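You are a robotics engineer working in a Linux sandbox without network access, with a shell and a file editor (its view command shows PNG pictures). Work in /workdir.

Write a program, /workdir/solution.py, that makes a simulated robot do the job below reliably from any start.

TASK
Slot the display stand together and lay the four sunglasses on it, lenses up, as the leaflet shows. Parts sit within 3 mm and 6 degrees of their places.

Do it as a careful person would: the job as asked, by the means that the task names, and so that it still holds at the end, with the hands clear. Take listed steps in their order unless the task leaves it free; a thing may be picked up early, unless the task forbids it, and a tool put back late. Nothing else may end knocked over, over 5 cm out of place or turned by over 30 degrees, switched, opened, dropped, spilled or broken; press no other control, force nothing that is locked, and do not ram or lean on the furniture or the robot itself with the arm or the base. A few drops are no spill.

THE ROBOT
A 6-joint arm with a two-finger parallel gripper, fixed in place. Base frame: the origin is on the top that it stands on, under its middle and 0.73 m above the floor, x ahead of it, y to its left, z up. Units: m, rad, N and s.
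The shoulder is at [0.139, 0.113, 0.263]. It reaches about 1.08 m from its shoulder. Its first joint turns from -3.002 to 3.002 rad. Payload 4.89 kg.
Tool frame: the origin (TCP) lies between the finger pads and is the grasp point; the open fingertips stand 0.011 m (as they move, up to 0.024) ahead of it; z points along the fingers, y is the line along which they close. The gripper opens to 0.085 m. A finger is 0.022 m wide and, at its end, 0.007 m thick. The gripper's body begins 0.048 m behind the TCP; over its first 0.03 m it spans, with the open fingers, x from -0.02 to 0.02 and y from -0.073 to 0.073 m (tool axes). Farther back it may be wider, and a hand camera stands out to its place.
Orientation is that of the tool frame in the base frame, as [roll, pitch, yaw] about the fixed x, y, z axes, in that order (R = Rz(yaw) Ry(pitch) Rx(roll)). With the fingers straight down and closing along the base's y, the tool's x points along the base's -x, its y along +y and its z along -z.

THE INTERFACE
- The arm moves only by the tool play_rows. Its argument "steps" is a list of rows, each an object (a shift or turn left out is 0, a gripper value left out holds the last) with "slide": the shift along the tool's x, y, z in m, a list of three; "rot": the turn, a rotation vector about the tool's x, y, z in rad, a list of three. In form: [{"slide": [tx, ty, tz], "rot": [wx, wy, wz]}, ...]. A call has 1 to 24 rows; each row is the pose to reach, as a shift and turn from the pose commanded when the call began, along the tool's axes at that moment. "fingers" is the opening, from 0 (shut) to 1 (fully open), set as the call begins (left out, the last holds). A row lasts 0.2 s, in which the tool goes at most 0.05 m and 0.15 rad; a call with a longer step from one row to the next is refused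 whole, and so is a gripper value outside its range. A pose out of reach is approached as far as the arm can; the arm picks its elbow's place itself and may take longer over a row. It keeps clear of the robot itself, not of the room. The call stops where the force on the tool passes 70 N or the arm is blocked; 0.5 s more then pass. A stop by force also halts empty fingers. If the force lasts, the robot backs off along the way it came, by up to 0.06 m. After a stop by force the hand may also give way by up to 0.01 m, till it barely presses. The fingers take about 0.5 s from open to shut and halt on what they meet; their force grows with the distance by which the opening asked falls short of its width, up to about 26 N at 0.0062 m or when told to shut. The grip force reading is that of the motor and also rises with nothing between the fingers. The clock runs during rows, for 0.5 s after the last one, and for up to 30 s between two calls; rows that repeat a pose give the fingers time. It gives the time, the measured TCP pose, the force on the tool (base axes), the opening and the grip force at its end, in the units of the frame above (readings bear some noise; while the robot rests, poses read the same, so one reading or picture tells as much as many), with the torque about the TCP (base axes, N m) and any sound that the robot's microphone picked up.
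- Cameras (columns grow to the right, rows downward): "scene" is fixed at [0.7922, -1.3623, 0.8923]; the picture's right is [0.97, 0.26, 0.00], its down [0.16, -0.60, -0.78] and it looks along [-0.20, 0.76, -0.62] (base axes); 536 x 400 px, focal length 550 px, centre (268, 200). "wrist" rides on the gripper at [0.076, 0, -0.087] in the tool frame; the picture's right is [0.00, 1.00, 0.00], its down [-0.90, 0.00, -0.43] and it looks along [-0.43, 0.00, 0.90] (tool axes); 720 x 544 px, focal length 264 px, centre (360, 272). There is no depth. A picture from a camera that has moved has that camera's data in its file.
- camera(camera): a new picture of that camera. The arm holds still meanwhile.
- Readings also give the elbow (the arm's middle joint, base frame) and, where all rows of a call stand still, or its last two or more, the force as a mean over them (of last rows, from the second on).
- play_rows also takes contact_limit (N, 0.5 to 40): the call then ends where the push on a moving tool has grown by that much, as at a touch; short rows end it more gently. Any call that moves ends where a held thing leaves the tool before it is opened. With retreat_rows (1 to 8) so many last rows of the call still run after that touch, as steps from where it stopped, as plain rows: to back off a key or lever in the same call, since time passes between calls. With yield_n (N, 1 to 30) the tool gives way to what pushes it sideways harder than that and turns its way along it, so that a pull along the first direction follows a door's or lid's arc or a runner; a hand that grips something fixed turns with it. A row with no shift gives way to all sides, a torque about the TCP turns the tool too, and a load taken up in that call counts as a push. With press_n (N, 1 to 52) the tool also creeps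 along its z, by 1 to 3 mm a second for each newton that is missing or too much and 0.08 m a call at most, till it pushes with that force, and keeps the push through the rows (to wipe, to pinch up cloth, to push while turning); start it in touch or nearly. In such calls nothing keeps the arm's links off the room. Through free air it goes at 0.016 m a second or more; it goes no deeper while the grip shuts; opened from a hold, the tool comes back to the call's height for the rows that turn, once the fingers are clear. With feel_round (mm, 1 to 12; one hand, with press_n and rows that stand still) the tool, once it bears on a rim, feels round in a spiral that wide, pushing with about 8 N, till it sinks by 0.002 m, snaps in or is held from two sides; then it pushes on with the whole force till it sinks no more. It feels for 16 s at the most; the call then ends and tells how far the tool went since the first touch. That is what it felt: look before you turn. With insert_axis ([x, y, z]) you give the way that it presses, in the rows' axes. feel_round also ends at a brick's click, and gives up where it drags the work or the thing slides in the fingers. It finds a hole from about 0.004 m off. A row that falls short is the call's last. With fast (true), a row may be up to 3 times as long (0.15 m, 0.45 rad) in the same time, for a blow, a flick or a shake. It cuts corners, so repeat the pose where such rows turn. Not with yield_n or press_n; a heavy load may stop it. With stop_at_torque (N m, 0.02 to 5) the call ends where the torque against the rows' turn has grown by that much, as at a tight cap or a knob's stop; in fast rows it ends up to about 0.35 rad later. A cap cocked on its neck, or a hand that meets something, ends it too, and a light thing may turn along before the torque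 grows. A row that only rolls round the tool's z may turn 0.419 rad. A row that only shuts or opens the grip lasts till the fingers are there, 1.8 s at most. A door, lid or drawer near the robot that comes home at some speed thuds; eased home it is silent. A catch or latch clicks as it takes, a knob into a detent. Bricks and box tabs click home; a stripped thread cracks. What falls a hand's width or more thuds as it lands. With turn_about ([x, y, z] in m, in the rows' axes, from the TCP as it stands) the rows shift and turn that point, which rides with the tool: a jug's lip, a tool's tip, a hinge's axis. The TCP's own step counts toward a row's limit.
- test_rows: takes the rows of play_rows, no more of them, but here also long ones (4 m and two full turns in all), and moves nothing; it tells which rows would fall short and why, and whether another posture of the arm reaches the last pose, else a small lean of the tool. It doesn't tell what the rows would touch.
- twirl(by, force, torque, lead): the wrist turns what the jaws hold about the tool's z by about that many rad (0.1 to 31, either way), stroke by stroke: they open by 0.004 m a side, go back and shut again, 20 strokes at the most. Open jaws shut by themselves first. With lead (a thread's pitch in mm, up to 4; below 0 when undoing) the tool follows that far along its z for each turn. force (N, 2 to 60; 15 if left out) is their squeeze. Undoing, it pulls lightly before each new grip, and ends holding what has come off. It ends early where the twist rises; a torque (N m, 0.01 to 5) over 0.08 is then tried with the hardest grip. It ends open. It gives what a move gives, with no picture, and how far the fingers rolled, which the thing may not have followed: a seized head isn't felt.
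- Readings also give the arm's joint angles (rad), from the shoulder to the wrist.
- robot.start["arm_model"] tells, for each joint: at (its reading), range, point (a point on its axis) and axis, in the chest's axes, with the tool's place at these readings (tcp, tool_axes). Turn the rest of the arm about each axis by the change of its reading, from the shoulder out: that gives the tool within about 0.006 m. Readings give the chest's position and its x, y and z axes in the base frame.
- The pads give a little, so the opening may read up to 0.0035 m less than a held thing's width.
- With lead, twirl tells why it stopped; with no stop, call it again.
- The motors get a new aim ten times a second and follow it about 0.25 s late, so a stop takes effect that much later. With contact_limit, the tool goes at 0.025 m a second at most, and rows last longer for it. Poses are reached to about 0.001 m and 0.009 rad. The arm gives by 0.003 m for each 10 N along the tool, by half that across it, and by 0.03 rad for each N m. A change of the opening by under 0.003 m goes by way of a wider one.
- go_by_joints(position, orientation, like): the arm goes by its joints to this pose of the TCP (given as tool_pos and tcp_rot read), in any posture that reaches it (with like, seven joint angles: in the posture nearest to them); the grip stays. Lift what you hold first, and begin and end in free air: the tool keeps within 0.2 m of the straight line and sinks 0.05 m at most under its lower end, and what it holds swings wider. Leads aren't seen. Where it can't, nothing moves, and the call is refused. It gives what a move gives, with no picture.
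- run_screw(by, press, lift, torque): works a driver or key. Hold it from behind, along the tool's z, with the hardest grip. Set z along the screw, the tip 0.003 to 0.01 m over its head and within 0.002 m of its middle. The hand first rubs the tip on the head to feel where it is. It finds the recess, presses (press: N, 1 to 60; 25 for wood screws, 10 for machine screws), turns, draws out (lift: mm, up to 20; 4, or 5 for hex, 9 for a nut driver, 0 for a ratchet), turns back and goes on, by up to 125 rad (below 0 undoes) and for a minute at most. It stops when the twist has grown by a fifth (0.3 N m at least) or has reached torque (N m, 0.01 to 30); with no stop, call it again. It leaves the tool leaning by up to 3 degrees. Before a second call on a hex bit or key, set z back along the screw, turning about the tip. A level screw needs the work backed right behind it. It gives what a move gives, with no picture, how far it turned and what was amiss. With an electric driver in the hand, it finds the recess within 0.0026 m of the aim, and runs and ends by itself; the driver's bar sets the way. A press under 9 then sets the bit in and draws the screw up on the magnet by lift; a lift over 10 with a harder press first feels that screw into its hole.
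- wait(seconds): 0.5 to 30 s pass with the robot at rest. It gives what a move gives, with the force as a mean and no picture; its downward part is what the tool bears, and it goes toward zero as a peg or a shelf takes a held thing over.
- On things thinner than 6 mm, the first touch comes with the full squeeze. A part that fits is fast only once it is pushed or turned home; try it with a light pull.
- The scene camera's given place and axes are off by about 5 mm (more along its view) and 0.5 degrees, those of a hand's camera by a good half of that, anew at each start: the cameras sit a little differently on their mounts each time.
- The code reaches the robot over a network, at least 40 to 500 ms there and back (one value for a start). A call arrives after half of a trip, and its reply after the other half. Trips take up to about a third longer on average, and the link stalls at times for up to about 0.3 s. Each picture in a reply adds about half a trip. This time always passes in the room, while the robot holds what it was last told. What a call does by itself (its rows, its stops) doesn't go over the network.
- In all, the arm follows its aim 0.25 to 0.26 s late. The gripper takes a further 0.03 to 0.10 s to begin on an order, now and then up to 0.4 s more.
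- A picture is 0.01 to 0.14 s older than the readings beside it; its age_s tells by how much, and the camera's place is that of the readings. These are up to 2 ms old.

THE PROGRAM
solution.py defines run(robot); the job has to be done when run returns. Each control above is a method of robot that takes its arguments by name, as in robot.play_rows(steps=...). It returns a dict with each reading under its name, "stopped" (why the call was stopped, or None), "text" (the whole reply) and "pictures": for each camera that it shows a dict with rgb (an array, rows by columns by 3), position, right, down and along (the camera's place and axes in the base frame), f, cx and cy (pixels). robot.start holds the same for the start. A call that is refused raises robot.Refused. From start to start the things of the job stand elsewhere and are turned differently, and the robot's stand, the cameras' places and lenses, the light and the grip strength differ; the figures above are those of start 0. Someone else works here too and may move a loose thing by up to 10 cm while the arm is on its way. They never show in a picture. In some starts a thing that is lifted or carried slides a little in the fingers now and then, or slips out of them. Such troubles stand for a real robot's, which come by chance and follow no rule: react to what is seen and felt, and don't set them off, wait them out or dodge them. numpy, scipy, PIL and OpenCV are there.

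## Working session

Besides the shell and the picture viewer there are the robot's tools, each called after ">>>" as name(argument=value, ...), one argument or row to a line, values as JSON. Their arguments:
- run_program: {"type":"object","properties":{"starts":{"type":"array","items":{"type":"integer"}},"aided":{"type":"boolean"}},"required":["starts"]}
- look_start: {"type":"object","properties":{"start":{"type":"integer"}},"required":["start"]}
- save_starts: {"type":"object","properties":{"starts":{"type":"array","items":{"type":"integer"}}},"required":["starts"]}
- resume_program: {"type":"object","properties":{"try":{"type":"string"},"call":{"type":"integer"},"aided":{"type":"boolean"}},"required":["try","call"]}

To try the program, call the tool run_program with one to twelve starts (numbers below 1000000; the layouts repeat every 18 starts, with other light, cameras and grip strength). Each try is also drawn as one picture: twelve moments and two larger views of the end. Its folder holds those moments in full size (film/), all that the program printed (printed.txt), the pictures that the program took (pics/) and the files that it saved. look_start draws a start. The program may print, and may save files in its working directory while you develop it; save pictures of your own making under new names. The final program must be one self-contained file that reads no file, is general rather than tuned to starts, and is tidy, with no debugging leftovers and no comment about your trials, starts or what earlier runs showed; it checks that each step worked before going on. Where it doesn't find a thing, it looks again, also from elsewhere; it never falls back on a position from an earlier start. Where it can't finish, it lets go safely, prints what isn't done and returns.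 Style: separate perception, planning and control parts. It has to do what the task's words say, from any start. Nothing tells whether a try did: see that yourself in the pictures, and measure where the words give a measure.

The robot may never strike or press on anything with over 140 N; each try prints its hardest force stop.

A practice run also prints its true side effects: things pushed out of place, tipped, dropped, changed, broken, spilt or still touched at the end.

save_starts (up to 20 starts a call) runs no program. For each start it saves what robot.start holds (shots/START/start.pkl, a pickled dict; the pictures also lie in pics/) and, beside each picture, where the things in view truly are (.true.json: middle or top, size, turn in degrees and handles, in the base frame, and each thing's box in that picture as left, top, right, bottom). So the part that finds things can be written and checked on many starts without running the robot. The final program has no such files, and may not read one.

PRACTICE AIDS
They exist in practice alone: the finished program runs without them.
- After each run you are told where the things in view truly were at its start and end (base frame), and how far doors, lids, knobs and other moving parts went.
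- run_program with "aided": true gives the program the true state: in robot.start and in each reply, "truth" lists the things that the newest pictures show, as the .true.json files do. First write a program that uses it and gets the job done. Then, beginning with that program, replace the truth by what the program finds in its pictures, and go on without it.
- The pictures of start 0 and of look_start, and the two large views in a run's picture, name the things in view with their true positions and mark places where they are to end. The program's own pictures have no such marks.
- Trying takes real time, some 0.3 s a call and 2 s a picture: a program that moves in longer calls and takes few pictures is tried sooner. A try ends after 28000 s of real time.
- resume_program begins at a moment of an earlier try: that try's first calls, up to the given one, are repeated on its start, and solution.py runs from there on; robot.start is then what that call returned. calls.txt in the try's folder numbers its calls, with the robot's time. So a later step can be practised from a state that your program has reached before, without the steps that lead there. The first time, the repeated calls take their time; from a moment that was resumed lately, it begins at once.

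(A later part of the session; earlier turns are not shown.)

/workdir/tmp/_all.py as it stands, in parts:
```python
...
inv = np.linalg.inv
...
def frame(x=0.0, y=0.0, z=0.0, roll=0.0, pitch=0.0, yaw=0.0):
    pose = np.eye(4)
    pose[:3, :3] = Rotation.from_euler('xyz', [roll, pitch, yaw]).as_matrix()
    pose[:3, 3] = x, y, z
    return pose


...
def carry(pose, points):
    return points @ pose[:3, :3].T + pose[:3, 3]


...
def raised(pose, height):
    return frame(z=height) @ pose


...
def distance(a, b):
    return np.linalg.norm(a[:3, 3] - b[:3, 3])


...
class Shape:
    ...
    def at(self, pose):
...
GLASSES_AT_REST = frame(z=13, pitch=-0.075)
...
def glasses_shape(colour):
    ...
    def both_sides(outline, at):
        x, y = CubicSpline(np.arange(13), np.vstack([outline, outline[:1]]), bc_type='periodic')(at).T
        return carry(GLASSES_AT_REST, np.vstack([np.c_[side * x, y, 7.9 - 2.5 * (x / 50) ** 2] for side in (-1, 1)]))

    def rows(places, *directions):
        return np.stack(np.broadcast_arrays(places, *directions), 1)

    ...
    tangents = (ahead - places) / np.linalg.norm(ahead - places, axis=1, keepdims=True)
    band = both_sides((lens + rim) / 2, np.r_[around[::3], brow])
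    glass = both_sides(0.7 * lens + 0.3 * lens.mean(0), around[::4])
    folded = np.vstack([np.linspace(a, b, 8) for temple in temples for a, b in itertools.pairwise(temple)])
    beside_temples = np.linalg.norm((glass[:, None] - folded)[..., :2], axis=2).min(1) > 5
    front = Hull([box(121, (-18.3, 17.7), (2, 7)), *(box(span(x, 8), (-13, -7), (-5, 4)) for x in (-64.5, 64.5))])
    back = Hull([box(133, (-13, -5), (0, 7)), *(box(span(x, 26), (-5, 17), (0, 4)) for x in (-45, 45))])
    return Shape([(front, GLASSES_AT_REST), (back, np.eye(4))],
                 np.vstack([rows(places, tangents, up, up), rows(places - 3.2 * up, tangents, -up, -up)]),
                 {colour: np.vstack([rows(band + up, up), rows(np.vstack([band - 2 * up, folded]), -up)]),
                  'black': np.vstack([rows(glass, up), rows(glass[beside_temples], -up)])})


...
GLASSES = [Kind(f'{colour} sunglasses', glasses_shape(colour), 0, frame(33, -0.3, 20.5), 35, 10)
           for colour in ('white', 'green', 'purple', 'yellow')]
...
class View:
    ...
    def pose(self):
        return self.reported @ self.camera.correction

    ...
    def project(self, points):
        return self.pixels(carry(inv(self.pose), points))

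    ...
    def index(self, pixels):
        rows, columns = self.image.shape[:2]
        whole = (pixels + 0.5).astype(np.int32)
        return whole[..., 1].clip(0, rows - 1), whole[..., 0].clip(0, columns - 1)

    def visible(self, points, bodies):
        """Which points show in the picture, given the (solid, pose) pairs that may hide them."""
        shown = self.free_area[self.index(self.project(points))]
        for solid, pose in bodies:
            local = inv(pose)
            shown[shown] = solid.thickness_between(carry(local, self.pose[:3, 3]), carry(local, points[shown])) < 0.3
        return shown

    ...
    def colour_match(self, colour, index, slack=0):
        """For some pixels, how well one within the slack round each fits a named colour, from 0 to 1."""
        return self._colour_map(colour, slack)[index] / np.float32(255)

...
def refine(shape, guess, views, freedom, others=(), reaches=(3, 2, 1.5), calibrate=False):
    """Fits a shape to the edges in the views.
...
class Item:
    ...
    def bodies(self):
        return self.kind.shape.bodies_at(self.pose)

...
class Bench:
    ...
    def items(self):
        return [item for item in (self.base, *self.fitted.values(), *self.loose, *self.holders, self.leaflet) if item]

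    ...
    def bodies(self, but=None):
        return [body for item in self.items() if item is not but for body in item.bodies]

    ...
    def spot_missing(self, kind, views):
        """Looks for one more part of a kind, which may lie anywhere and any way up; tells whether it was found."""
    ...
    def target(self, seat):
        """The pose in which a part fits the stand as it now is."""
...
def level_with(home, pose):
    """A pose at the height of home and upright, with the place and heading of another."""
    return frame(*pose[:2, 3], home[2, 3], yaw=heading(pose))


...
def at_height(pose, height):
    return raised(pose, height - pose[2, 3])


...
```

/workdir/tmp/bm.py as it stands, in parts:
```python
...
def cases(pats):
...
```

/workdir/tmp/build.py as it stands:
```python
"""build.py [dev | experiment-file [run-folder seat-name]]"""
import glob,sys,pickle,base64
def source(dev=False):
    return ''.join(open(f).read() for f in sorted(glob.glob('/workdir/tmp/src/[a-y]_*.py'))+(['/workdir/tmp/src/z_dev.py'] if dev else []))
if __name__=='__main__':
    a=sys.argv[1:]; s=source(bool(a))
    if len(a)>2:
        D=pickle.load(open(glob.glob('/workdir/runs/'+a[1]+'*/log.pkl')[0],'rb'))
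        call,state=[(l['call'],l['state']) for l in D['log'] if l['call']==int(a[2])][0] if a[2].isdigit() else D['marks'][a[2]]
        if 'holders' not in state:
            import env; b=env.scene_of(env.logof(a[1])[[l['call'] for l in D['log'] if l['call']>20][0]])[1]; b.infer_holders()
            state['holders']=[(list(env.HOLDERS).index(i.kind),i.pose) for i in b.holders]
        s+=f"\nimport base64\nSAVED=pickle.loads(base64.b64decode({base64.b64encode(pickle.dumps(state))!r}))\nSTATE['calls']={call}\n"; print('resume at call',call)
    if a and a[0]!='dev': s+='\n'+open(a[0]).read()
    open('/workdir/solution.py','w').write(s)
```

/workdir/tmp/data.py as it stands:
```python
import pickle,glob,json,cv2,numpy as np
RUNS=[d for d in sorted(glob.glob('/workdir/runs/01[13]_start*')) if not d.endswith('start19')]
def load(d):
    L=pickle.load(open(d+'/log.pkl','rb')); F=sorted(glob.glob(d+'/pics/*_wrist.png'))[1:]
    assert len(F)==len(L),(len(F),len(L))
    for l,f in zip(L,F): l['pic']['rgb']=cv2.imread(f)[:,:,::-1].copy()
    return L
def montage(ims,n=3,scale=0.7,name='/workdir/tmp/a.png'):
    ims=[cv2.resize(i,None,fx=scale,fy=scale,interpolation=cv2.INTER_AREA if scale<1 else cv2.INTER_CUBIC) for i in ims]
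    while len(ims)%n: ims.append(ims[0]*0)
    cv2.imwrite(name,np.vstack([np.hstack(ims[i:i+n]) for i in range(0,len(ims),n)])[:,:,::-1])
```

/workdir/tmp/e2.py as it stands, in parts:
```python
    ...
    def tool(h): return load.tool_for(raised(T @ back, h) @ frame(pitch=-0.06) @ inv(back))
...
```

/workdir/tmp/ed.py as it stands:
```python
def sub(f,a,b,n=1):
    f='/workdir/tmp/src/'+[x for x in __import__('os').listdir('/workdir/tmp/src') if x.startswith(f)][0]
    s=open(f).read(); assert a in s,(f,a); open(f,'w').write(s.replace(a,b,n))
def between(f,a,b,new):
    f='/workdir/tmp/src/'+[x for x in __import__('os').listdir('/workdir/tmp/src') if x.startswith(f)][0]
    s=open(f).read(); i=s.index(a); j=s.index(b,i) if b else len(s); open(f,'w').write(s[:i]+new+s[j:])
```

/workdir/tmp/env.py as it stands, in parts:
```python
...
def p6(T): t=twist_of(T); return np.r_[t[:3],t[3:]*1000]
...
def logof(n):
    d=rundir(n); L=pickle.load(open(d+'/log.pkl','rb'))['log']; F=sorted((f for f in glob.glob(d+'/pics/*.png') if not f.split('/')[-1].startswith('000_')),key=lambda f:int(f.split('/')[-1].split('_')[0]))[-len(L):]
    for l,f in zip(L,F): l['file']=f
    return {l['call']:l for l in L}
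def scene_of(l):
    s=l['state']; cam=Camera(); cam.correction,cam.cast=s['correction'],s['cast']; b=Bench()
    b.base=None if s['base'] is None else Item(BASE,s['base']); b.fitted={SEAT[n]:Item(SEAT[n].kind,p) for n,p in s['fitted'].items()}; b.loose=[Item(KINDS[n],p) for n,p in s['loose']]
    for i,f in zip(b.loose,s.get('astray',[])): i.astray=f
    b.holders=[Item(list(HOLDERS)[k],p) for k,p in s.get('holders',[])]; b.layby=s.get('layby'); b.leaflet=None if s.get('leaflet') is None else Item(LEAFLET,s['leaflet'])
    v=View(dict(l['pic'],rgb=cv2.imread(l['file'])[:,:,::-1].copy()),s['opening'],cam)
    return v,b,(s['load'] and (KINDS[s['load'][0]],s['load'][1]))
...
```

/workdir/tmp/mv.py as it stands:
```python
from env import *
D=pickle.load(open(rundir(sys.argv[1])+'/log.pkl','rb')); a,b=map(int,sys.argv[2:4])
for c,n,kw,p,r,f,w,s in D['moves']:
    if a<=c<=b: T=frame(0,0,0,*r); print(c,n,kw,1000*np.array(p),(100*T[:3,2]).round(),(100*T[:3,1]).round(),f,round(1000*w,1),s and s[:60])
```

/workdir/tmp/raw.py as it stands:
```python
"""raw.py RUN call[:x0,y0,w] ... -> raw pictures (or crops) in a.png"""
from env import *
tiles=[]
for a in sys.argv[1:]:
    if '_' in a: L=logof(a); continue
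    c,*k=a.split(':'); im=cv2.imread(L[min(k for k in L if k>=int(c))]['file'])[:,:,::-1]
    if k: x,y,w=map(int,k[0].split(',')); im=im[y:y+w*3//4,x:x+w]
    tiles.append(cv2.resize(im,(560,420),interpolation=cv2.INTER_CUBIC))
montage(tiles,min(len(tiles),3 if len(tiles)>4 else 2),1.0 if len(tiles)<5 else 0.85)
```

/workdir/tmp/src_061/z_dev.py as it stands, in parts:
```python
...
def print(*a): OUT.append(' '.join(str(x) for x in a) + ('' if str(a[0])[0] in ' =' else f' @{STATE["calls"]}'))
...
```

```bash
cd /workdir/tmp; cat > mp3.py <<'E'
from env import *
R={}
for d in sorted(glob.glob('/workdir/runs/058*')+glob.glob('/workdir/runs/061*')):
    run=d.split('/')[-1]; L=logof(run)
    for c,l in L.items():
        s=l['state']
        if not s or s['load'] or 'sign' not in s['fitted']: continue
        v,b,_=scene_of(l)
        for it in b.items():
            if it.kind in GLASSES and not it.astray and distance(it.pose,v.tool)<170:
                home=at_height(level_with(it.pose,it.pose),0 if it in b.loose else [b.target(k)[2,3] for k,i in b.fitted.items() if i is it][0])
                f=max((refine(it.kind.shape,raised(home,0.4)@frame(y=y),[v],(3,3,2,0.05,0.05,0.05),b.bodies(but=it),(4,2,1.5)) for y in (0,-2,2)),key=lambda f:f.score)
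                if f.support>0.8 and f.visible>100:
                    e=inv(home)@f.pose@frame(z=21); R.setdefault(('table' if it in b.loose else 'stand', abs(v.tool[:3,0]@it.pose[:3,0])>0.7),[]).append([e[2,3]-21,*p6(e)[3:5],f.support])
for k,r in R.items(): print(k,len(r),np.mean(r,0),np.std(r,0))
E
python3 mp3.py
```

```text
('table', np.True_) 171 [  0.71 -17.78   4.55   0.96] [0.31 9.66 3.92 0.04]
('stand', np.True_) 401 [  0.86 -16.31   8.19   0.95] [0.31 7.55 4.32 0.04]
('stand', np.False_) 32 [  0.73 -19.29   6.51   0.97] [0.43 7.98 3.35 0.03]
```

```bash
cd /workdir/tmp; (python3 bm.py 05,061 sunglasses > bm_old.txt 2>&1; cat > t4.py <<'E'
from ed import *
sub('a', """        return carry(GLASSES_AT_REST, np.vstack([np.c_[side * x, y, 7.9 - 2.5 * (x / 50) ** 2] for side in (-1, 1)]))
""", """        z = 8.6 - 0.017 * y - 2.5 * (x / 50) ** 2
        return carry(GLASSES_AT_REST, np.vstack([np.c_[side * x, y, z] for side in (-1, 1)]))
""")
sub('a', "rows(places - 3.2 * up, tangents, -up, -up)", "rows(places - 3.9 * up, tangents, -up, -up)")
sub('a', "np.vstack([rows(band + up, up), rows(np.vstack([band - 2 * up, folded]), -up)])", "np.vstack([rows(band, up), rows(np.vstack([band - 2.7 * up, folded]), -up)])")
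E
python3 t4.py; python3 mp2.py > mp2_new.txt 2>&1 & python3 bm.py 05,061 sunglasses > bm_new.txt 2>&1; wait); cat mp2_new.txt; cut -c1-170 bm_old.txt; echo; cut -c1-170 bm_new.txt
```

```text
63
truth [ 0.29  0.15 13.  ] [0.56 0.7  0.  ]
[-0.21  0.24 -0.    0.21  0.93] [0.37 0.38 0.   0.4  0.05]
[-0.24  0.64  0.8   0.75  0.93] [0.37 0.39 0.   0.42 0.04]
[-0.22  0.3   0.14  0.3   0.94] [0.36 0.36 0.2  0.38 0.05]
052_start87 577 yellow sunglasses found True [ 229.93 -220.93   21.04] err None ['0.98,0.98*0.82/143', '0.98,0.98*0.82/143'] 9s
052_start88 908 green sunglasses found True [ 292.99 -268.8     0.05] err 13.0 ['0.98,0.98*0.94/365', '0.77,0.74*0.74/366'] 10s
052_start89 515 green sunglasses found True [ 460.94 -385.15   99.02] err 12.7 ['0.85,0.85*0.65/351', '0.90,0.89*0.56/353'] 10s
059_start101 618 white sunglasses found True [ 459.8  -146.12   12.51] err 14.6 ['0.79,0.78*0.59/436', '0.79,0.79*0.57/439'] 10s
059_start102 726 white sunglasses found True [ 521.81 -206.19   10.95] err 14.3 ['0.79,0.79*0.59/459', '0.80,0.80*0.57/459'] 10s
059_start103 861 white sunglasses found True [ 561.35 -388.99   57.61] err 40.8 ['0.78,0.78*0.50/166', '0.78,0.78*0.50/154'] 10s
059_start98 661 purple sunglasses found True [ 502.48 -208.57   27.56] err 12.6 ['0.73,0.72*0.75/449', '0.72,0.70*0.76/455'] 10s
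061_start126 419 green sunglasses found True [ 360.92 -238.41   10.69] err None ['0.96,0.94*0.78/203', '0.67,0.65*0.64/119'] 8s
061_start126 447 green sunglasses found True [625.74 180.83  21.  ] err None ['0.97,0.97*0.54/189', '0.95,0.95*0.54/191'] 10s

052_start87 577 yellow sunglasses found True [ 230.05 -220.81   20.98] err None ['0.98,0.98*0.81/144', '0.98,0.98*0.81/144'] 10s
052_start88 908 green sunglasses found True [ 293.09 -268.46   -0.65] err 13.7 ['0.98,0.97*0.93/365', '0.85,0.83*0.86/364'] 10s
052_start89 515 green sunglasses found True [ 461.65 -384.92  100.32] err 12.9 ['0.92,0.91*0.71/352', '0.90,0.90*0.72/352'] 10s
059_start101 618 white sunglasses found True [ 459.15 -145.7    12.44] err 14.9 ['0.78,0.78*0.63/440', '0.79,0.79*0.60/438'] 10s
059_start102 726 white sunglasses found True [ 521.05 -205.68   11.34] err 14.4 ['0.81,0.81*0.67/461', '0.76,0.76*0.65/458'] 11s
059_start103 861 white sunglasses found True [ 555.59 -425.46   54.53] err 46.3 ['0.90,0.90*0.50/149', '0.81,0.81*0.50/140'] 10s
059_start98 661 purple sunglasses found True [ 501.74 -208.71   26.82] err 13.3 ['0.77,0.75*0.84/449', '0.75,0.74*0.79/448'] 10s
061_start126 419 green sunglasses found True [ 361.2  -237.98   11.6 ] err None ['0.94,0.93*0.92/201', '0.92,0.91*0.85/206'] 8s
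061_start126 447 green sunglasses found True [625.15 181.02  21.12] err None ['0.97,0.97*0.41/185', '0.97,0.97*0.41/186'] 10s
```

```bash
cd /workdir/tmp; cat > tt.py <<'E'
from env import *
import bm
for run,c,kind,ls in bm.cases(['061_start126','052_start87']):
    if 'sun' not in kind.name or c==419: continue
    V=[scene_of(l)[0] for l in ls]; b=scene_of(ls[-1])[1]; oth=b.bodies(); b.spot_missing(kind,V); pose=b.loose[-1].pose
    placed=kind.shape.at(pose)
    for colour,rows in placed.patches.items():
        for view in V:
            sight=view.pose[:3,3]-rows[:,0]; P=rows[(sight*rows[:,1]).sum(1)>0.25*np.linalg.norm(sight,axis=1),0]; n=len(P)
            P=P[view.visible(P,placed.bodies+oth)]
            if len(P): print(run,colour,n,len(P),view.colour_match(colour,view.index(view.project(P))).round(1) if colour=='black' else view.colour_match(colour,view.index(view.project(P))).mean())
E
python3 tt.py
```

```text
052_start87 yellow 118 59 0.9333998
052_start87 yellow 118 64 0.87077206
052_start87 yellow 118 64 0.639951
052_start87 black 12 6 [0.7 1.  1.  1.  1.  1. ]
052_start87 black 12 6 [1. 1. 1. 1. 1. 1.]
052_start87 black 12 8 [1.  1.  1.  0.1 1.  1.  1.  0. ]
061_start126 green 118 52 0.91862744
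061_start126 green 118 76 0.92089784
061_start126 green 118 103 0.90736717
061_start126 black 12 10 [1. 0. 0. 0. 0. 0. 0. 0. 1. 1.]
061_start126 black 12 4 [0.1 0.  0.  0.3]
061_start126 black 12 7 [0. 1. 1. 0. 1. 1. 1.]
```

```bash
cd /workdir/tmp; python3 - <<'E'
from ed import *
sub('a', "rows(glass[beside_temples], -up)", "rows(glass[beside_temples] - 2 * up, -up)")
E
timeout 120 python3 tt.py | grep black; sed -i 's/ODDS = .*/ODDS = {BOARD: 0.3, SIGN: 0.35, **{k: 0.75 for k in GLASSES}}/' chaosB.py; tail -1 chaosB.py; python3 build.py chaosB.py
```

```text
052_start87 black 12 6 [0.7 1.  1.  1.  1.  1. ]
052_start87 black 12 6 [1. 1. 1. 1. 1. 1.]
052_start87 black 12 8 [1. 1. 1. 1. 1. 1. 1. 1.]
061_start126 black 12 9 [1.  0.  0.  0.  1.  1.  0.9 1.  1. ]
061_start126 black 12 5 [1.  1.  1.  0.1 0.1]
061_start126 black 12 7 [0.  1.  1.  0.  1.  1.  0.3]
STOP = []; ODDS = {BOARD: 0.3, SIGN: 0.35, **{k: 0.75 for k in GLASSES}}
```

>>> run_program(
  starts=[128,129,130,131],
  aided=true,
)

```text
start 128: the program ran to its end; ended at 4115 s after 1714 calls; force stops 0; side effects: stand rail0 on the floor; picture: runs/062_start128/film.png
truly, at the start (base frame, m): stand base middle [0.434, -0.339, 0.009], turned 89.0 degrees; stepped cheek middle [0.421, -0.014, 0.057], turned 89.0 degrees; forked post middle [0.594, -0.009, 0.075], turned 89.0 degrees; stepped cheek middle [0.421, 0.022, 0.057], turned 89.0 degrees; forked post middle [0.595, 0.047, 0.075], turned 89.0 degrees; mirror sign middle [0.44, 0.059, 0.054], turned 179.0 degrees; front rail middle [0.535, -0.669, 0.018], turned 180.0 degrees; shelf board middle [0.533, -0.575, 0.015], turned 178.0 degrees; white sunglasses middle [0.517, -0.124, 0.013], turned 177.0 degrees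; front rail middle [0.363, -0.668, 0.018], turned 180.0 degrees; shelf board middle [0.347, -0.569, 0.015], turned 178.0 degrees; green sunglasses middle [0.339, -0.203, 0.013], turned 172.0 degrees; front rail middle [0.535, -0.633, 0.018], turned 180.0 degrees; shelf board middle [0.536, -0.495, 0.015], turned 178.0 degrees; purple sunglasses middle [0.545, -0.189, 0.013], turned -171.0 degrees; front rail middle [0.363, -0.632, 0.018], turned 180.0 degrees
truly, at the end (base frame, m): stand base middle [0.434, -0.339, 0.009], turned 89.0 degrees; stepped cheek middle [0.444, -0.289, 0.057], turned 89.0 degrees; forked post middle [0.302, -0.266, 0.076], turned 89.0 degrees; stepped cheek middle [0.443, -0.389, 0.057], turned 89.0 degrees; forked post middle [0.3, -0.41, 0.076], turned 89.0 degrees; mirror sign middle [0.301, -0.337, 0.172], turned -91.0 degrees; shelf board middle [0.346, -0.338, 0.107], turned -91.0 degrees; white sunglasses middle [0.534, -0.34, 0.057], turned 89.0 degrees; front rail middle [0.438, -0.339, 0.082], turned 89.0 degrees; shelf board middle [0.409, -0.339, 0.085], turned 89.0 degrees; green sunglasses middle [0.472, -0.339, 0.079], turned 89.0 degrees; front rail middle [0.564, -0.341, 0.038], turned 89.0 degrees; shelf board middle [0.535, -0.341, 0.041], turned 89.0 degrees; purple sunglasses middle [0.408, -0.338, 0.101], turned 88.0 degrees; front rail middle [0.375, -0.339, 0.104], turned 89.0 degrees; shelf board middle [0.472, -0.34, 0.063], turned 89.0 degrees
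yellow sunglasses: the yellow sunglasses slipped out of the fingers @1593
  placed sign False [ -8.7   1.4   3.5  -0.2 -55.8  -0.3]
sign: does not sit right yet @1677
The stand is complete. @1714
chaos white sunglasses:ok/257, green sunglasses:ok/117, purple sunglasses:ok/45, yellow sunglasses:ok/93 @1714
end calls 1714 clock 4115.3 cpu 814 @1714

start 129: the program ran to its end; ended at 2060 s after 1002 calls; force stops 0; side effects: none; picture: runs/062_start129/film.png
truly, at the start (base frame, m): stand base middle [0.387, -0.429, 0.009], turned 94.0 degrees; stepped cheek middle [0.324, -0.103, 0.057], turned 80.0 degrees; forked post middle [0.495, -0.126, 0.075], turned 80.0 degrees; stepped cheek middle [0.33, -0.068, 0.057], turned 80.0 degrees; forked post middle [0.505, -0.071, 0.075], turned 80.0 degrees; mirror sign middle [0.354, -0.034, 0.054], turned 170.0 degrees; front rail middle [0.466, -0.767, 0.018], turned 178.0 degrees; shelf board middle [0.503, -0.662, 0.015], turned 180.0 degrees; white sunglasses middle [0.463, -0.199, 0.013], turned -178.0 degrees; front rail middle [0.295, -0.761, 0.018], turned 178.0 degrees; shelf board middle [0.317, -0.661, 0.015], turned 180.0 degrees; green sunglasses middle [0.295, -0.288, 0.013], turned -173.0 degrees; front rail middle [0.468, -0.731, 0.018], turned 178.0 degrees; shelf board middle [0.504, -0.582, 0.015], turned 180.0 degrees; purple sunglasses middle [0.464, -0.289, 0.013], turned -174.0 degrees; front rail middle [0.296, -0.725, 0.018], turned 178.0 degrees
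truly, at the end (base frame, m): stand base middle [0.387, -0.429, 0.009], turned 94.0 degrees; stepped cheek middle [0.393, -0.379, 0.057], turned 94.0 degrees; forked post middle [0.25, -0.366, 0.076], turned 94.0 degrees; stepped cheek middle [0.4, -0.478, 0.057], turned 94.0 degrees; forked post middle [0.258, -0.51, 0.076], turned 94.0 degrees; mirror sign middle [0.254, -0.438, 0.172], turned 94.0 degrees; front rail middle [0.328, -0.433, 0.104], turned 94.0 degrees; shelf board middle [0.299, -0.435, 0.107], turned 94.0 degrees; white sunglasses middle [0.487, -0.423, 0.057], turned 93.0 degrees; front rail middle [0.391, -0.429, 0.082], turned 94.0 degrees; shelf board middle [0.362, -0.431, 0.085], turned 94.0 degrees; green sunglasses middle [0.425, -0.426, 0.079], turned 93.0 degrees; front rail middle [0.517, -0.421, 0.038], turned 94.0 degrees; shelf board middle [0.488, -0.423, 0.041], turned 94.0 degrees; purple sunglasses middle [0.362, -0.43, 0.101], turned 94.0 degrees; front rail middle [0.454, -0.425, 0.06], turned 94.0 degrees
yellow sunglasses: too long @998
yellow sunglasses: too long @999
yellow sunglasses: too long @1000
Not done: yellow sunglasses @1002
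chaos sign:ok/44, white sunglasses:ok/104, green sunglasses:ok/93, purple sunglasses:ok/46, yellow sunglasses:FAIL/269 @1002
end calls 1002 clock 2059.5 cpu 458 @1002

start 130: the program ran to its end; ended at 1950 s after 744 calls; force stops 0; side effects: stand purple on the floor; picture: runs/062_start130/film.png
truly, at the start (base frame, m): stand base middle [0.375, -0.38, 0.009], turned 86.0 degrees; stepped cheek middle [0.331, -0.058, 0.057], turned 85.0 degrees; forked post middle [0.504, -0.066, 0.075], turned 85.0 degrees; stepped cheek middle [0.334, -0.022, 0.057], turned 85.0 degrees; forked post middle [0.509, -0.01, 0.075], turned 85.0 degrees; mirror sign middle [0.355, 0.014, 0.054], turned 175.0 degrees; front rail middle [0.47, -0.715, 0.018], turned -179.0 degrees; shelf board middle [0.476, -0.612, 0.015], turned -178.0 degrees; white sunglasses middle [0.508, -0.135, 0.013], turned 178.0 degrees; front rail middle [0.298, -0.718, 0.018], turned -179.0 degrees; shelf board middle [0.29, -0.619, 0.015], turned -178.0 degrees; green sunglasses middle [0.264, -0.243, 0.013], turned -178.0 degrees; front rail middle [0.47, -0.679, 0.018], turned -179.0 degrees; shelf board middle [0.473, -0.532, 0.015], turned -178.0 degrees; purple sunglasses middle [0.443, -0.237, 0.013], turned 175.0 degrees; front rail middle [0.298, -0.682, 0.018], turned -179.0 degrees
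truly, at the end (base frame, m): stand base middle [0.375, -0.38, 0.009], turned 86.0 degrees; stepped cheek middle [0.389, -0.331, 0.057], turned 86.0 degrees; forked post middle [0.248, -0.298, 0.076], turned 86.0 degrees; stepped cheek middle [0.381, -0.43, 0.057], turned 86.0 degrees; forked post middle [0.237, -0.441, 0.076], turned 85.0 degrees; mirror sign middle [0.243, -0.369, 0.172], turned 86.0 degrees; front rail middle [0.379, -0.38, 0.082], turned 85.0 degrees; shelf board middle [0.287, -0.373, 0.107], turned 85.0 degrees; white sunglasses middle [0.477, -0.389, 0.057], turned 85.0 degrees; front rail middle [0.316, -0.375, 0.104], turned 85.0 degrees; shelf board middle [0.35, -0.378, 0.085], turned 86.0 degrees; green sunglasses middle [0.414, -0.383, 0.079], turned 85.0 degrees; front rail middle [0.505, -0.39, 0.038], turned 85.0 degrees; shelf board middle [0.476, -0.388, 0.041], turned 86.0 degrees; purple sunglasses middle [0.803, 0.436, -0.712], turned -98.0 degrees; front rail middle [0.442, -0.385, 0.06], turned 86.0 degrees
purple sunglasses: the purple sunglasses is not where it was @713
purple sunglasses: the purple sunglasses is not where it was @742
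purple sunglasses: too long @743
Not done: purple sunglasses, yellow sunglasses @744
chaos green sunglasses:ok/46, purple sunglasses:FAIL/276 @744
end calls 744 clock 1950.0 cpu 475 @744

start 131: the program ran to its end; ended at 1878 s after 784 calls; force stops 0; side effects: none; picture: runs/062_start131/film.png
truly, at the start (base frame, m): stand base middle [0.462, -0.434, 0.009], turned 94.0 degrees; stepped cheek middle [0.378, -0.132, 0.057], turned 90.0 degrees; forked post middle [0.551, -0.122, 0.075], turned 90.0 degrees; stepped cheek middle [0.378, -0.096, 0.057], turned 90.0 degrees; forked post middle [0.551, -0.067, 0.075], turned 90.0 degrees; mirror sign middle [0.396, -0.058, 0.054], turned -180.0 degrees; front rail middle [0.542, -0.765, 0.018], turned -179.0 degrees; shelf board middle [0.509, -0.666, 0.015], turned 178.0 degrees; white sunglasses middle [0.511, -0.19, 0.013], turned -172.0 degrees; front rail middle [0.37, -0.768, 0.018], turned -179.0 degrees; shelf board middle [0.323, -0.659, 0.015], turned 178.0 degrees; green sunglasses middle [0.355, -0.295, 0.013], turned -175.0 degrees; front rail middle [0.541, -0.729, 0.018], turned -179.0 degrees; shelf board middle [0.512, -0.586, 0.015], turned 178.0 degrees; purple sunglasses middle [0.527, -0.275, 0.013], turned -160.0 degrees; front rail middle [0.369, -0.732, 0.018], turned -179.0 degrees
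truly, at the end (base frame, m): stand base middle [0.461, -0.435, 0.009], turned 94.0 degrees; stepped cheek middle [0.468, -0.384, 0.057], turned 94.0 degrees; forked post middle [0.324, -0.372, 0.076], turned 94.0 degrees; stepped cheek middle [0.475, -0.484, 0.057], turned 94.0 degrees; forked post middle [0.334, -0.516, 0.076], turned 94.0 degrees; mirror sign middle [0.329, -0.444, 0.172], turned 94.0 degrees; front rail middle [0.53, -0.43, 0.06], turned 94.0 degrees; shelf board middle [0.438, -0.436, 0.085], turned 94.0 degrees; white sunglasses middle [0.563, -0.428, 0.057], turned 93.0 degrees; front rail middle [0.403, -0.439, 0.104], turned 94.0 degrees; shelf board middle [0.375, -0.441, 0.107], turned 94.0 degrees; green sunglasses middle [0.5, -0.432, 0.079], turned 93.0 degrees; front rail middle [0.592, -0.426, 0.038], turned 94.0 degrees; shelf board middle [0.564, -0.427, 0.041], turned 94.0 degrees; purple sunglasses middle [0.439, -0.436, 0.101], turned 94.0 degrees; front rail middle [0.467, -0.434, 0.082], turned 94.0 degrees
green sunglasses: the green sunglasses slipped out of the fingers @508
purple sunglasses: the purple sunglasses slipped out of the fingers @609
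yellow sunglasses: the yellow sunglasses slipped out of the fingers @673
The stand is complete. @784
chaos white sunglasses:ok/114, green sunglasses:ok/84, purple sunglasses:ok/41, yellow sunglasses:ok/89 @784
end calls 784 clock 1877.8 cpu 346 @784
```

```bash
cd /workdir; grep -v '^    ' runs/062_start128/trace.txt | grep -v 'placed.*True\|examine' | cut -c1-150 | awk '/== white/{f=1} f||/rail|DROP/' | awk '!/^==/ || /sun|sign/ || n++<8' | head -90
```

```text
== rail of step 1 call 70 clock 178.8 cpu 35
== rail of step 2 call 94 clock 228.7 cpu 38
== rail of step 3 call 126 clock 291.4 cpu 41
== rail of step 4 call 153 clock 346.4 cpu 43
rail of step 4: the rail slipped out of the fingers @162
rail of step 4: the rail is not where it was @174
rail of step 4: the rail is not where it was @185
rail of step 4: the rail is not where it was @196
== rail of step 1 call 229 clock 542.5 cpu 93
== rail of step 2 call 232 clock 548.0 cpu 94
  placed rail of step 2 False None
rail of step 2: does not sit right yet @236
rail of step 2: the rail is not where it was @251
== rail of step 1 call 302 clock 709.4 cpu 131
== rail of step 3 call 304 clock 712.9 cpu 132
  placed rail of step 3 False None
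rail of step 3: does not sit right yet @308
  placed rail of step 2 False None
rail of step 2: does not sit right yet @352
rail of step 2: the rail is not where it was @363
  placed rail of step 4 False None
rail of step 4: does not sit right yet @414
rail of step 4: the rail is not where it was @425
rail of step 4: the rail is not where it was @436
rail of step 4: the rail is not where it was @447
  placed rail of step 2 False None
rail of step 2: does not sit right yet @499
rail of step 2: the rail does not go in @586
  placed rail of step 3 False None
rail of step 3: does not sit right yet @615
rail of step 3: the rail is not where it was @626
rail of step 3: the rail slipped out of the fingers @646
  placed rail of step 2 False None
rail of step 2: does not sit right yet @685
  placed rail of step 4 False None
rail of step 4: does not sit right yet @724
== white sunglasses call 1158 clock 2583.4 cpu 420
  DROP 1169 white sunglasses [ 515.4 -143.5  143.8] in stand [ 79.3 195.9 143.8]
white sunglasses: the white sunglasses slipped out of the fingers @1171
  laid 1200 [   -9.2    -2.5    20.  -3013.8  -807.6  -113.1] tool [ 51.1 -56.3   3. ] [-49.7  86.8   0.2]
  laid 1220 [ -23.5   -2.2   20.  3078.9 -542.9  115.5] tool [-24.    7.3  77.3] [  6.6  -2.6 -99.7]
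  laid 1241 [ -32.9    1.6    0.    -0.    -0.  -872.7] tool [ 13.7 -54.4  67.4] [-64.2  75.8  11.2]
white sunglasses: the white sunglasses slipped out of the fingers @1257
white sunglasses: the white sunglasses is not where it was @1287
white sunglasses: the white sunglasses is not where it was @1328
white sunglasses: the white sunglasses is not where it was @1369
white sunglasses: the white sunglasses is not where it was @1384
== green sunglasses call 1415 clock 3329.2 cpu 637
  DROP 1428 green sunglasses [ 338.4 -204.9  258.9] in stand [-97.7 132.7 258.9]
green sunglasses: the green sunglasses slipped out of the fingers @1430
  laid 1462 [   -9.2    -2.5    20.  -3013.8  -807.6  -113.1] tool [ 51.9 -56.7   3.2] [-50.3  86.4  -0.3]
  laid 1482 [ -23.5   -2.2   20.  3078.9 -542.9  115.5] tool [-24.7   7.6  75.7] [  7.4  -2.8 -99.7]
  laid 1503 [ -32.9    1.6    0.    -0.    -0.  -872.7] tool [ 13.9 -55.   62. ] [-64.1  75.9  11.4]
== purple sunglasses call 1532 clock 3646.6 cpu 708
  DROP 1544 purple sunglasses [ 450.3 -275.4  187.2] in stand [ 16.3  63.5 187.2]
purple sunglasses: the purple sunglasses slipped out of the fingers @1546
== yellow sunglasses call 1577 clock 3761.1 cpu 732
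  DROP 1591 yellow sunglasses [ 333.2 -215.4  291.5] in stand [-101.5  122.2  291.5]
yellow sunglasses: the yellow sunglasses slipped out of the fingers @1593
  laid 1621 [ -23.5   -2.2   20.  3078.9 -542.9  115.5] tool [-25.5   7.1  78.1] [  7.1  -2.4 -99.7]
  laid 1641 [ -32.9    1.6    0.    -0.    -0.  -872.7] tool [ 13.  -54.1  67. ] [-64.4  75.7  11.5]
== sign call 1670 clock 4023.6 cpu 803
  placed sign False [ -8.7   1.4   3.5  -0.2 -55.8  -0.3]
sign: does not sit right yet @1677
== white sunglasses call 1704 clock 4090.6 cpu 809
== green sunglasses call 1707 clock 4097.1 cpu 810
== purple sunglasses call 1709 clock 4101.1 cpu 811
== yellow sunglasses call 1711 clock 4105.0 cpu 812
The stand is complete. @1714
chaos white sunglasses:ok/257, green sunglasses:ok/117, purple sunglasses:ok/45, yellow sunglasses:ok/93 @1714
end calls 1714 clock 4115.3 cpu 814 @1714
```

View /workdir/runs/062_start128/film.png

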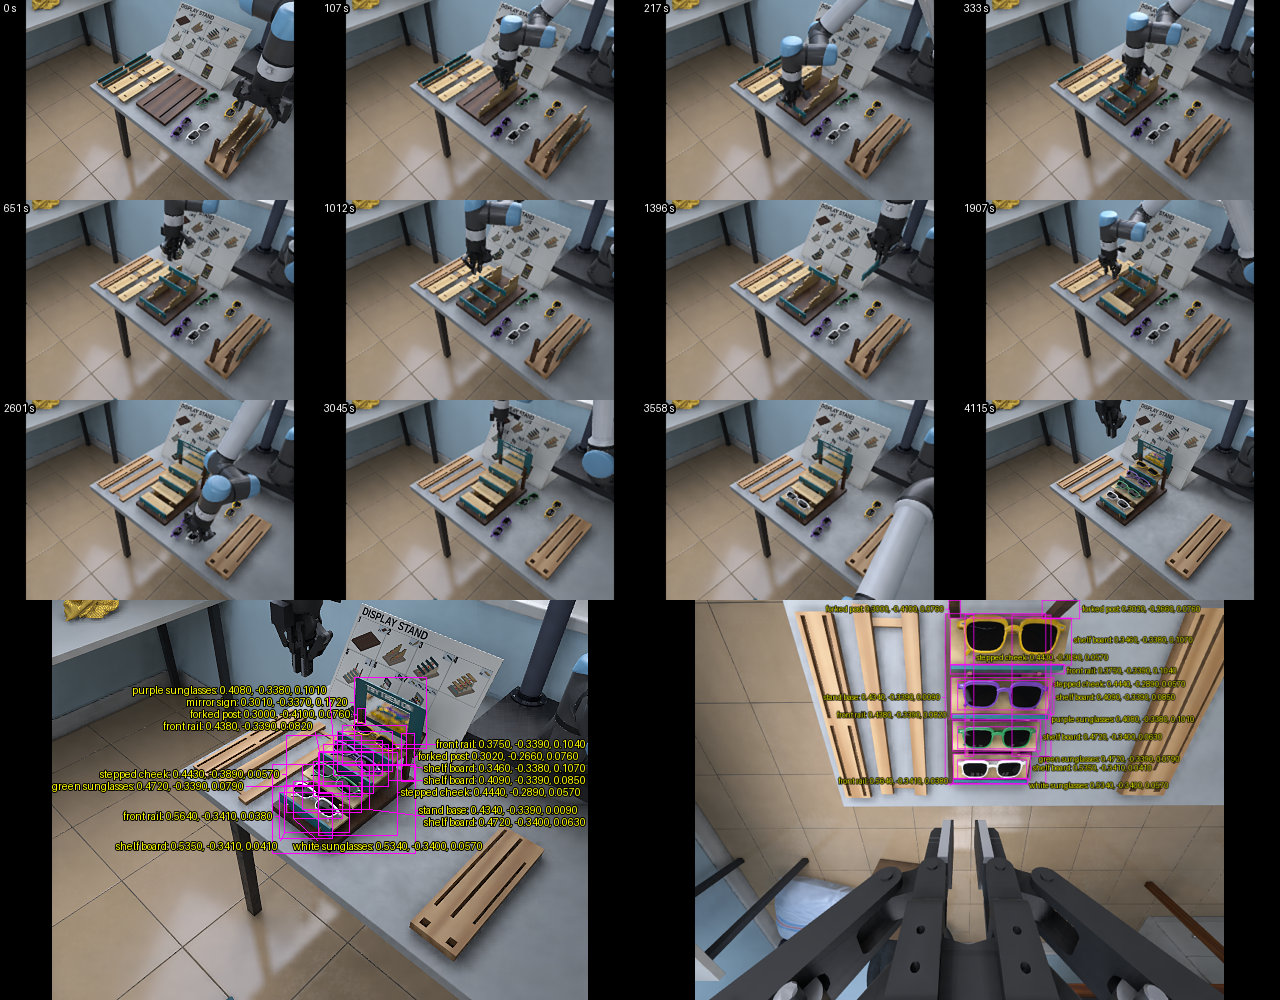

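```bash
cd /workdir/tmp; sed -n '/== rail of step 4 call 153/,/== rail of step 1 call 229/p' ../runs/062_start128/trace.txt | grep -v 'refine\|peck' | cut -c1-170 | head -40; python3 mv.py 062_start128 156 163; python3 raw.py 062_start128 166 168; cp a.png b.png
```

```text
== rail of step 4 call 153 clock 346.4 cpu 43
    search 0.99,0.99*0.97/94 1.00,1.00*0.95/94 0.94,0.92*0.98/96 0.94,0.92*0.98/96 0.73,0.71*0.98/90 [ 0.4  1.  -0.   9.5  0.2 -1.7]
    length 1.00,1.00*0.95/94 [ 0.5  1.  -0.   9.  -0.  -2. ]
    grasp True 6 [ 0.  0. 20.] [   0.    0. -100.] cost 0.0 room 1.9 at [ 535.  -667.3   17.5] tilt 0.01
    fingers 0 6.0 [ 0.2 -0.7 -0.2]
    ! 162 ['heard: thud']
rail of step 4: the rail slipped out of the fingers @162
    ! 163 ['heard: thud, thud, thud', 'stopped in row 2: the held thing left the tool; the commanded pose is now the measured one']
    anyway ['0.83,0.82*0.92/225', '0.82,0.81*0.89/307', '0.82,0.80*0.90/236'] [ 508.5 -353.9   58.8]
    search 0.68,0.59*0.57/240 0.54,0.47*0.55/232 0.52,0.45*0.57/232 0.49,0.42*0.57/240 0.59,0.51*0.44/240 [ 60.3 466.9   0.   -0.    0.  -26.2]
    anyway ['0.55,0.53*0.56/271', '0.45,0.43*0.31/353', '0.44,0.41*0.30/305'] [ 504.7 -339.5   64.2]
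  examine 174 False [ 508.4 -354.3   59.1] [-30.9  60.8  73.2] [ 24.1  79.4 -55.8]
rail of step 4: the rail is not where it was @174
    anyway ['0.82,0.81*0.89/230', '0.72,0.70*0.92/306', '0.66,0.65*0.86/256'] [ 506.6 -335.9   55.7]
    search 0.65,0.59*0.54/205 0.58,0.51*0.60/190 0.59,0.51*0.52/232 0.54,0.46*0.56/188 0.55,0.47*0.49/215 [ 29.9 467.1   0.   -0.    0.  -26.5]
    anyway ['0.42,0.39*0.33/243', '0.48,0.44*0.29/148', '0.45,0.38*0.31/141'] [ 508.  -422.7   55.1]
  examine 185 False [ 506.5 -336.3   56. ] [-16.4  72.6  66.8] [ 17.2  68.8 -70.6]
rail of step 4: the rail is not where it was @185
    anyway ['0.90,0.89*0.92/336', '0.88,0.87*0.92/273', '0.83,0.82*0.96/263'] [ 502.  -338.    73.1]
    search 0.57,0.50*0.60/240 0.53,0.46*0.60/240 0.52,0.45*0.59/240 0.51,0.44*0.59/240 0.60,0.52*0.50/240 [ 25.9 467.6   0.   -0.   -0.  -27.3]
    anyway ['0.48,0.45*0.26/247', '0.33,0.32*0.28/191', '0.48,0.44*0.17/320'] [ 439.5 -332.3  137.2]
  examine 196 False [ 502.2 -337.7   72.8] [ 30.7 -75.  -58.5] [-34.2 -66.1  66.8]
rail of step 4: the rail is not where it was @196
    anyway ['0.98,0.96*0.96/343', '0.94,0.93*0.96/350', '0.84,0.84*0.88/143'] [ 502.3 -339.6   60.2]
    search 0.53,0.48*0.56/232 0.49,0.43*0.60/240 0.50,0.43*0.57/232 0.50,0.41*0.54/240 0.56,0.50*0.42/240 [ 22.3 466.5   0.    0.    0.  -46.2]
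    anyway ['0.73,0.70*0.71/250', '0.51,0.47*0.44/185', '0.45,0.39*0.30/158'] [ 504.8 -340.4   60.3]
  examine 207 True [ 502.1 -339.5   59.7] [  -0.  -100.    -0.1] [ -0.4  -0.1 100. ]
    grasp True 6 [ 0.  0. 20.] [   0.    0. -100.] cost 0.0 room 5.2 at [ 502.1 -339.5   59.7] tilt 0.0
    way out [-0.  0.]
    fingers 0 6.2 [ 0.   0.1 -0.2]
    length 0.90,0.90*0.87/43 [-0.5  0.3  0.  -0.5 -0.1  0.6]
    hold [-0.3  0.3  0.4 -0.5  0.8  0.6]
    fingers 16.2 16.1 [-0.1  0.8  0. ]
    search 0.96,0.93*0.95/173 0.89,0.84*0.94/178 [ -0.9  -1.   -8.7   3.2 -13.7   6.7]
  placed rail of step 4 True [ 0.1  0.2  0.  -2.9 -0.  10.3]
== rail of step 1 call 229 clock 542.5 cpu 93
158 8 {'fingers': 0.2} [ 535.6 -667.1   83.8] [   0.    1. -100.] [  0. 100.   1.] [-0.5, 0.4, -1.1] 16.8 None
159 11 {'contact_limit': 4} [ 535.  -667.    38.6] [   0.    0. -100.] [  0. 100.   0.] [-0.3, -0.5, 0.0] 16.8 None
160 2 {'fingers': 0.0} [ 535.4 -667.4   38.5] [  -0.    1. -100.] [  1. 100.   1.] [0.2, -0.7, -0.2] 6.0 None
161 5 {} [ 535.1 -667.5   68.9] [  -0.    1. -100.] [  1. 100.   1.] [0.4, 0.2, 0.9] 6.0 None
162 6 {} [ 534.7 -667.3  171.8] [  -0.    1. -100.] [  1. 100.   1.] [-0.6, -0.1, 0.3] 0.0 None
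163 6 {} [ 534.7 -667.3  171.8] [  -0.    1. -100.] [  1. 100.   1.] [0.5, -0.7, 0.1] 0.0 stopped in row 2: the held thing left the tool; the commande
```

```bash
cd /workdir/tmp; sed -n '/== purple/,$p' ../runs/062_start130/trace.txt | grep -v 'refine\|peck\|    test' | cut -c1-170 | head -60
```

```text
== purple sunglasses call 467 clock 1000.8 cpu 116
    search 0.97,0.97*0.93/118 0.96,0.96*0.93/118 0.51,0.47*0.67/118 0.58,0.51*0.56/118 0.41,0.39*0.67/118 [-0.3  0.1 -0.   0.4  0.1 -0.8]
    length 0.97,0.97*0.93/118 [-0.3  0.  -0.   0.2  0.  -0.8]
    grasp True 35 [33.  2. 35.] [  0. -18. -98.] cost 0.0 room 18.5 at [ 442.5 -239.6    9.9] tilt 0.18
    way out [-0. -0.]
    fingers 0 34.8 [ 0.6 -0.2  0.5]
  DROP 479 purple sunglasses [ 356.5 -360.1  187.4] in stand [-20.3  17.9 187.4]
purple sunglasses: the purple sunglasses slipped out of the fingers @481
    anyway ['0.94,0.92*0.79/354', '0.92,0.91*0.80/354', '0.89,0.88*0.79/354'] [ 363.6 -363.4  101.4]
    search 0.52,0.46*0.51/354 0.51,0.45*0.51/354 0.47,0.41*0.53/354 0.53,0.45*0.47/354 0.51,0.44*0.45/354 [ -65.7    5.4    0.    -0.     0.  1564.1]
    anyway ['0.82,0.80*0.58/78', '0.71,0.70*0.55/142', '0.67,0.65*0.58/226'] [ 367.2 -379.5   71. ]
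  examine 492 True [ 352.8 -363.9  100.3] [  8.  -99.6  -4.8] [-91.7  -9.2  38.7]
    search 0.99,0.99*1.00/166 0.99,0.99*1.00/166 0.99,0.98*0.27/166 0.99,0.98*0.27/166 0.30,0.22*0.48/166 [19.5  0.  -0.  -0.  -0.   0.3]
    layby [600.2 181.8  -0.    0.    0.    0.3]
    grasp False 4.5 [25. 32. 20.] [  -0. -100.    0.] cost 0.22 room 17.3 at [ 352.8 -363.9  100.3] tilt 0.4
    way out [0. 0.]
    fingers 0 4.7 [0.4 0.2 1.1]
    fingers 11.7 12.0 [ 0.3 -0.2  0.2]
  laid 506 [  -12.8    -1.4     0.      0.      0.  -2094.4] tool [ 41.8 -61.9  22.7] [-86.6  50.    0.2]
    ! 507 ['heard: thud']
    anyway ['0.41,0.37*0.50/233', '0.40,0.35*0.01/127', '0.36,0.32*0.01/150'] [657.  185.4  67.8]
  examine 511 False [585.2 181.7  10. ] [-50.  -86.6  -0. ] [  0.  -0. 100.]
purple sunglasses: the purple sunglasses is not where it was @511
    anyway ['0.92,0.92*0.50/37', '0.91,0.88*0.50/41', '0.86,0.82*0.50/41'] [152.9 182.4  67.2]
    search  
    anyway ['0.71,0.67*0.50/330', '0.28,0.18*0.03/75', '0.31,0.26*0.02/68'] [ 568.2 -199.    14.8]
    search  
    anyway ['0.25,0.21*0.12/181', '0.18,0.13*0.03/225', '0.20,0.15*0.02/143'] [ 637.  -213.1    7.5]
  examine 533 False [ 576.6 -196.2   20. ] [-58.7  35.9  72.5] [78.7  4.4 61.6]
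purple sunglasses: the purple sunglasses is not where it was @533
    anyway ['0.39,0.37*0.50/404', '0.71,0.67*0.01/145', '0.28,0.21*0.03/40'] [ 566.5 -198.8   18.2]
    search  
    anyway ['0.86,0.84*0.50/42', '0.68,0.61*0.50/48', '0.60,0.57*0.50/29'] [154.5 179.2  65.7]
    search  
    anyway ['0.64,0.62*0.50/333', '0.38,0.24*0.03/74', '0.40,0.34*0.02/77'] [ 567.6 -200.9   15.3]
    search  
    anyway ['0.32,0.28*0.50/163', '0.23,0.17*0.03/227', '0.24,0.19*0.01/186'] [ 635.5 -210.4    9. ]
  examine 562 False [ 575.8 -198.    20.8] [-60.3  20.   77.2] [79.2  3.7 60.9]
purple sunglasses: the purple sunglasses is not where it was @562
    anyway ['0.47,0.44*0.50/347', '0.60,0.54*0.01/140', '0.28,0.19*0.03/26'] [ 566.5 -200.    16.5]
    search  
    anyway ['0.75,0.75*0.50/46', '0.62,0.61*0.50/61', '0.42,0.38*0.50/81'] [ 97.4 213.7  26.2]
    search  
    anyway ['0.49,0.44*0.50/91', '0.44,0.43*0.50/89', '0.48,0.42*0.02/104'] [102.4 172.5  74.1]
  examine 583 False [108.6 214.4  24.9] [-10.6 -99.3   4.8] [ 94.3 -11.6 -31.1]
purple sunglasses: the purple sunglasses is not where it was @583
    anyway ['0.73,0.68*0.50/329', '0.38,0.33*0.02/65', '0.65,0.57*0.01/226'] [ 568.5 -200.4   13.8]
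    search  
    anyway ['0.25,0.20*0.50/179', '0.20,0.14*0.02/226', '0.19,0.15*0.02/156'] [ 635.7 -210.6    7.5]
  examine 597 False [ 576.8 -197.6   19.1] [-59.3  32.2  73.8] [78.8  4.3 61.4]
purple sunglasses: the purple sunglasses is not where it was @597
    anyway ['0.48,0.43*0.50/401', '0.71,0.67*0.01/154', '0.21,0.15*0.04/30'] [ 564.6 -200.6   21.2]
    search  
    anyway ['0.50,0.47*0.01/36', '0.67,0.66*0.01/15', '0.20,0.19*0.01/21'] [152.  182.9  65.3]
    search  
    anyway ['0.74,0.69*0.50/329', '0.46,0.37*0.02/76', '0.61,0.55*0.01/225'] [ 567.7 -199.1   15.3]
    search  
    anyway ['0.36,0.31*0.50/177', '0.17,0.12*0.02/226', '0.25,0.19*0.01/179'] [ 634.8 -207.4    7.8]
  examine 626 False [ 575.9 -196.2   20.8] [-60.6  26.2  75.1] [78.5  4.6 61.7]
purple sunglasses: the purple sunglasses is not where it was @626
```

```bash
cd /workdir/tmp; sed -n '/== yellow/,$p' ../runs/062_start129/trace.txt | grep -v 'refine\|peck\|    test\|anyway' | cut -c1-150 | head -70
```

```text
== yellow sunglasses call 731 clock 1585.3 cpu 318
    search 0.97,0.97*0.78/118 0.87,0.86*0.81/118 0.48,0.43*0.60/118 0.50,0.46*0.46/118 0.46,0.40*0.50/118 [-0.7 -0.3 -0.1 -7.   0.2  0.1]
    length 0.97,0.97*0.78/118 [-0.6 -0.4 -0.1 -8.7  0.2  0.4]
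    grasp False 35 [35. -0. 33.] [-19.   0. -98.] cost 0.12 room 48.4 at [ 226.4 -209.7    9.9] tilt 0.19
    way out [-0.  0.]
    fingers 0 34.8 [-0.7  0.4  0.2]
  DROP 771 yellow sunglasses [ 225.3 -208.2   94. ] in stand [-146.7  230.8   94. ]
yellow sunglasses: the yellow sunglasses slipped out of the fingers @773
    search 0.55,0.51*0.43/210 0.58,0.55*0.38/207 0.62,0.58*0.12/420 0.59,0.56*0.13/427 0.70,0.65*0.08/397 [ -159.8   159.3     0.     -0.     -0.  -27
  examine 788 True [ 238.7 -198.    10.7] [96.8 24.7 -4.3] [ 24.4 -88.9  38.9]
    no grasp [ 238.7 -198.    10.7]
  shoved 798 [ 275.8 -204.9   47.1] [  -0.   -0. -100.] [-4.9 17.8  0. ] room 78.7
  examine 804 True [ 234.4 -183.8   11.6] [89.8 43.7 -3.7] [ 41.9 -82.8  37.3]
    no grasp [ 234.4 -183.8   11.6]
  shoved 814 [ 265.2 -185.3   49.9] [-17.7  -9.  -98. ] [-8.4 16.6  0. ] room 64.3
  examine 819 True [ 227.3 -170.8   11.4] [79.5 60.5 -4.2] [ 57.3 -72.6  37.9]
    no grasp [ 227.3 -170.8   11.4]
  shoved 829 [ 220.1 -197.2   49.5] [-12.3  15.6 -98. ] [-11.5  14.5   0. ] room 83.2
  examine 833 True [ 218.6 -158.    12.3] [88.8 46.  -2.7] [ 43.6 -82.   37.2]
    no grasp [ 218.6 -158.    12.3]
  shoved 843 [ 249.  -168.2   50.8] [ -9.3  17.5 -98. ] [-8.7 16.4  0. ] room 49.4
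  examine 847 True [ 209.1 -143.4   11.9] [84.6 53.1 -3.5] [ 50.4 -77.8  37.5]
    no grasp [ 209.1 -143.4   11.9]
yellow sunglasses: the yellow sunglasses cannot be gripped where it lies @852
  examine 868 True [ 208.8 -143.5   11.6] [84.6 53.2 -3.6] [ 50.5 -77.7  37.6]
    no grasp [ 208.8 -143.5   11.6]
yellow sunglasses: the yellow sunglasses cannot be gripped where it lies @873
  examine 889 True [ 209.2 -143.4   11.9] [84.7 53.1 -3.4] [ 50.3 -77.9  37.4]
    no grasp [ 209.2 -143.4   11.9]
yellow sunglasses: the yellow sunglasses cannot be gripped where it lies @894
  examine 909 True [ 209.5 -143.5   12.6] [84.8 52.9 -2.8] [ 50.1 -78.3  37. ]
    no grasp [ 209.5 -143.5   12.6]
yellow sunglasses: the yellow sunglasses cannot be gripped where it lies @914
  examine 930 True [ 208.8 -143.4   11.4] [84.5 53.3 -3.8] [ 50.6 -77.6  37.6]
    no grasp [ 208.8 -143.4   11.4]
yellow sunglasses: the yellow sunglasses cannot be gripped where it lies @935
  examine 951 True [ 209.1 -143.2   11.7] [84.6 53.2 -3.4] [ 50.4 -77.8  37.6]
    no grasp [ 209.1 -143.2   11.7]
yellow sunglasses: the yellow sunglasses cannot be gripped where it lies @956
  examine 971 True [ 208.9 -143.3   11.7] [84.7 53.  -3.2] [ 50.2 -78.   37.3]
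    no grasp [ 208.9 -143.3   11.7]
yellow sunglasses: the yellow sunglasses cannot be gripped where it lies @976
  examine 992 True [ 209.3 -143.6   12.2] [84.7 53.1 -3.2] [ 50.3 -77.9  37.4]
    no grasp [ 209.3 -143.6   12.2]
yellow sunglasses: the yellow sunglasses cannot be gripped where it lies @997
yellow sunglasses: too long @998
yellow sunglasses: too long @999
yellow sunglasses: too long @1000
Not done: yellow sunglasses @1002
chaos sign:ok/44, white sunglasses:ok/104, green sunglasses:ok/93, purple sunglasses:ok/46, yellow sunglasses:FAIL/269 @1002
end calls 1002 clock 2059.5 cpu 458 @1002
```

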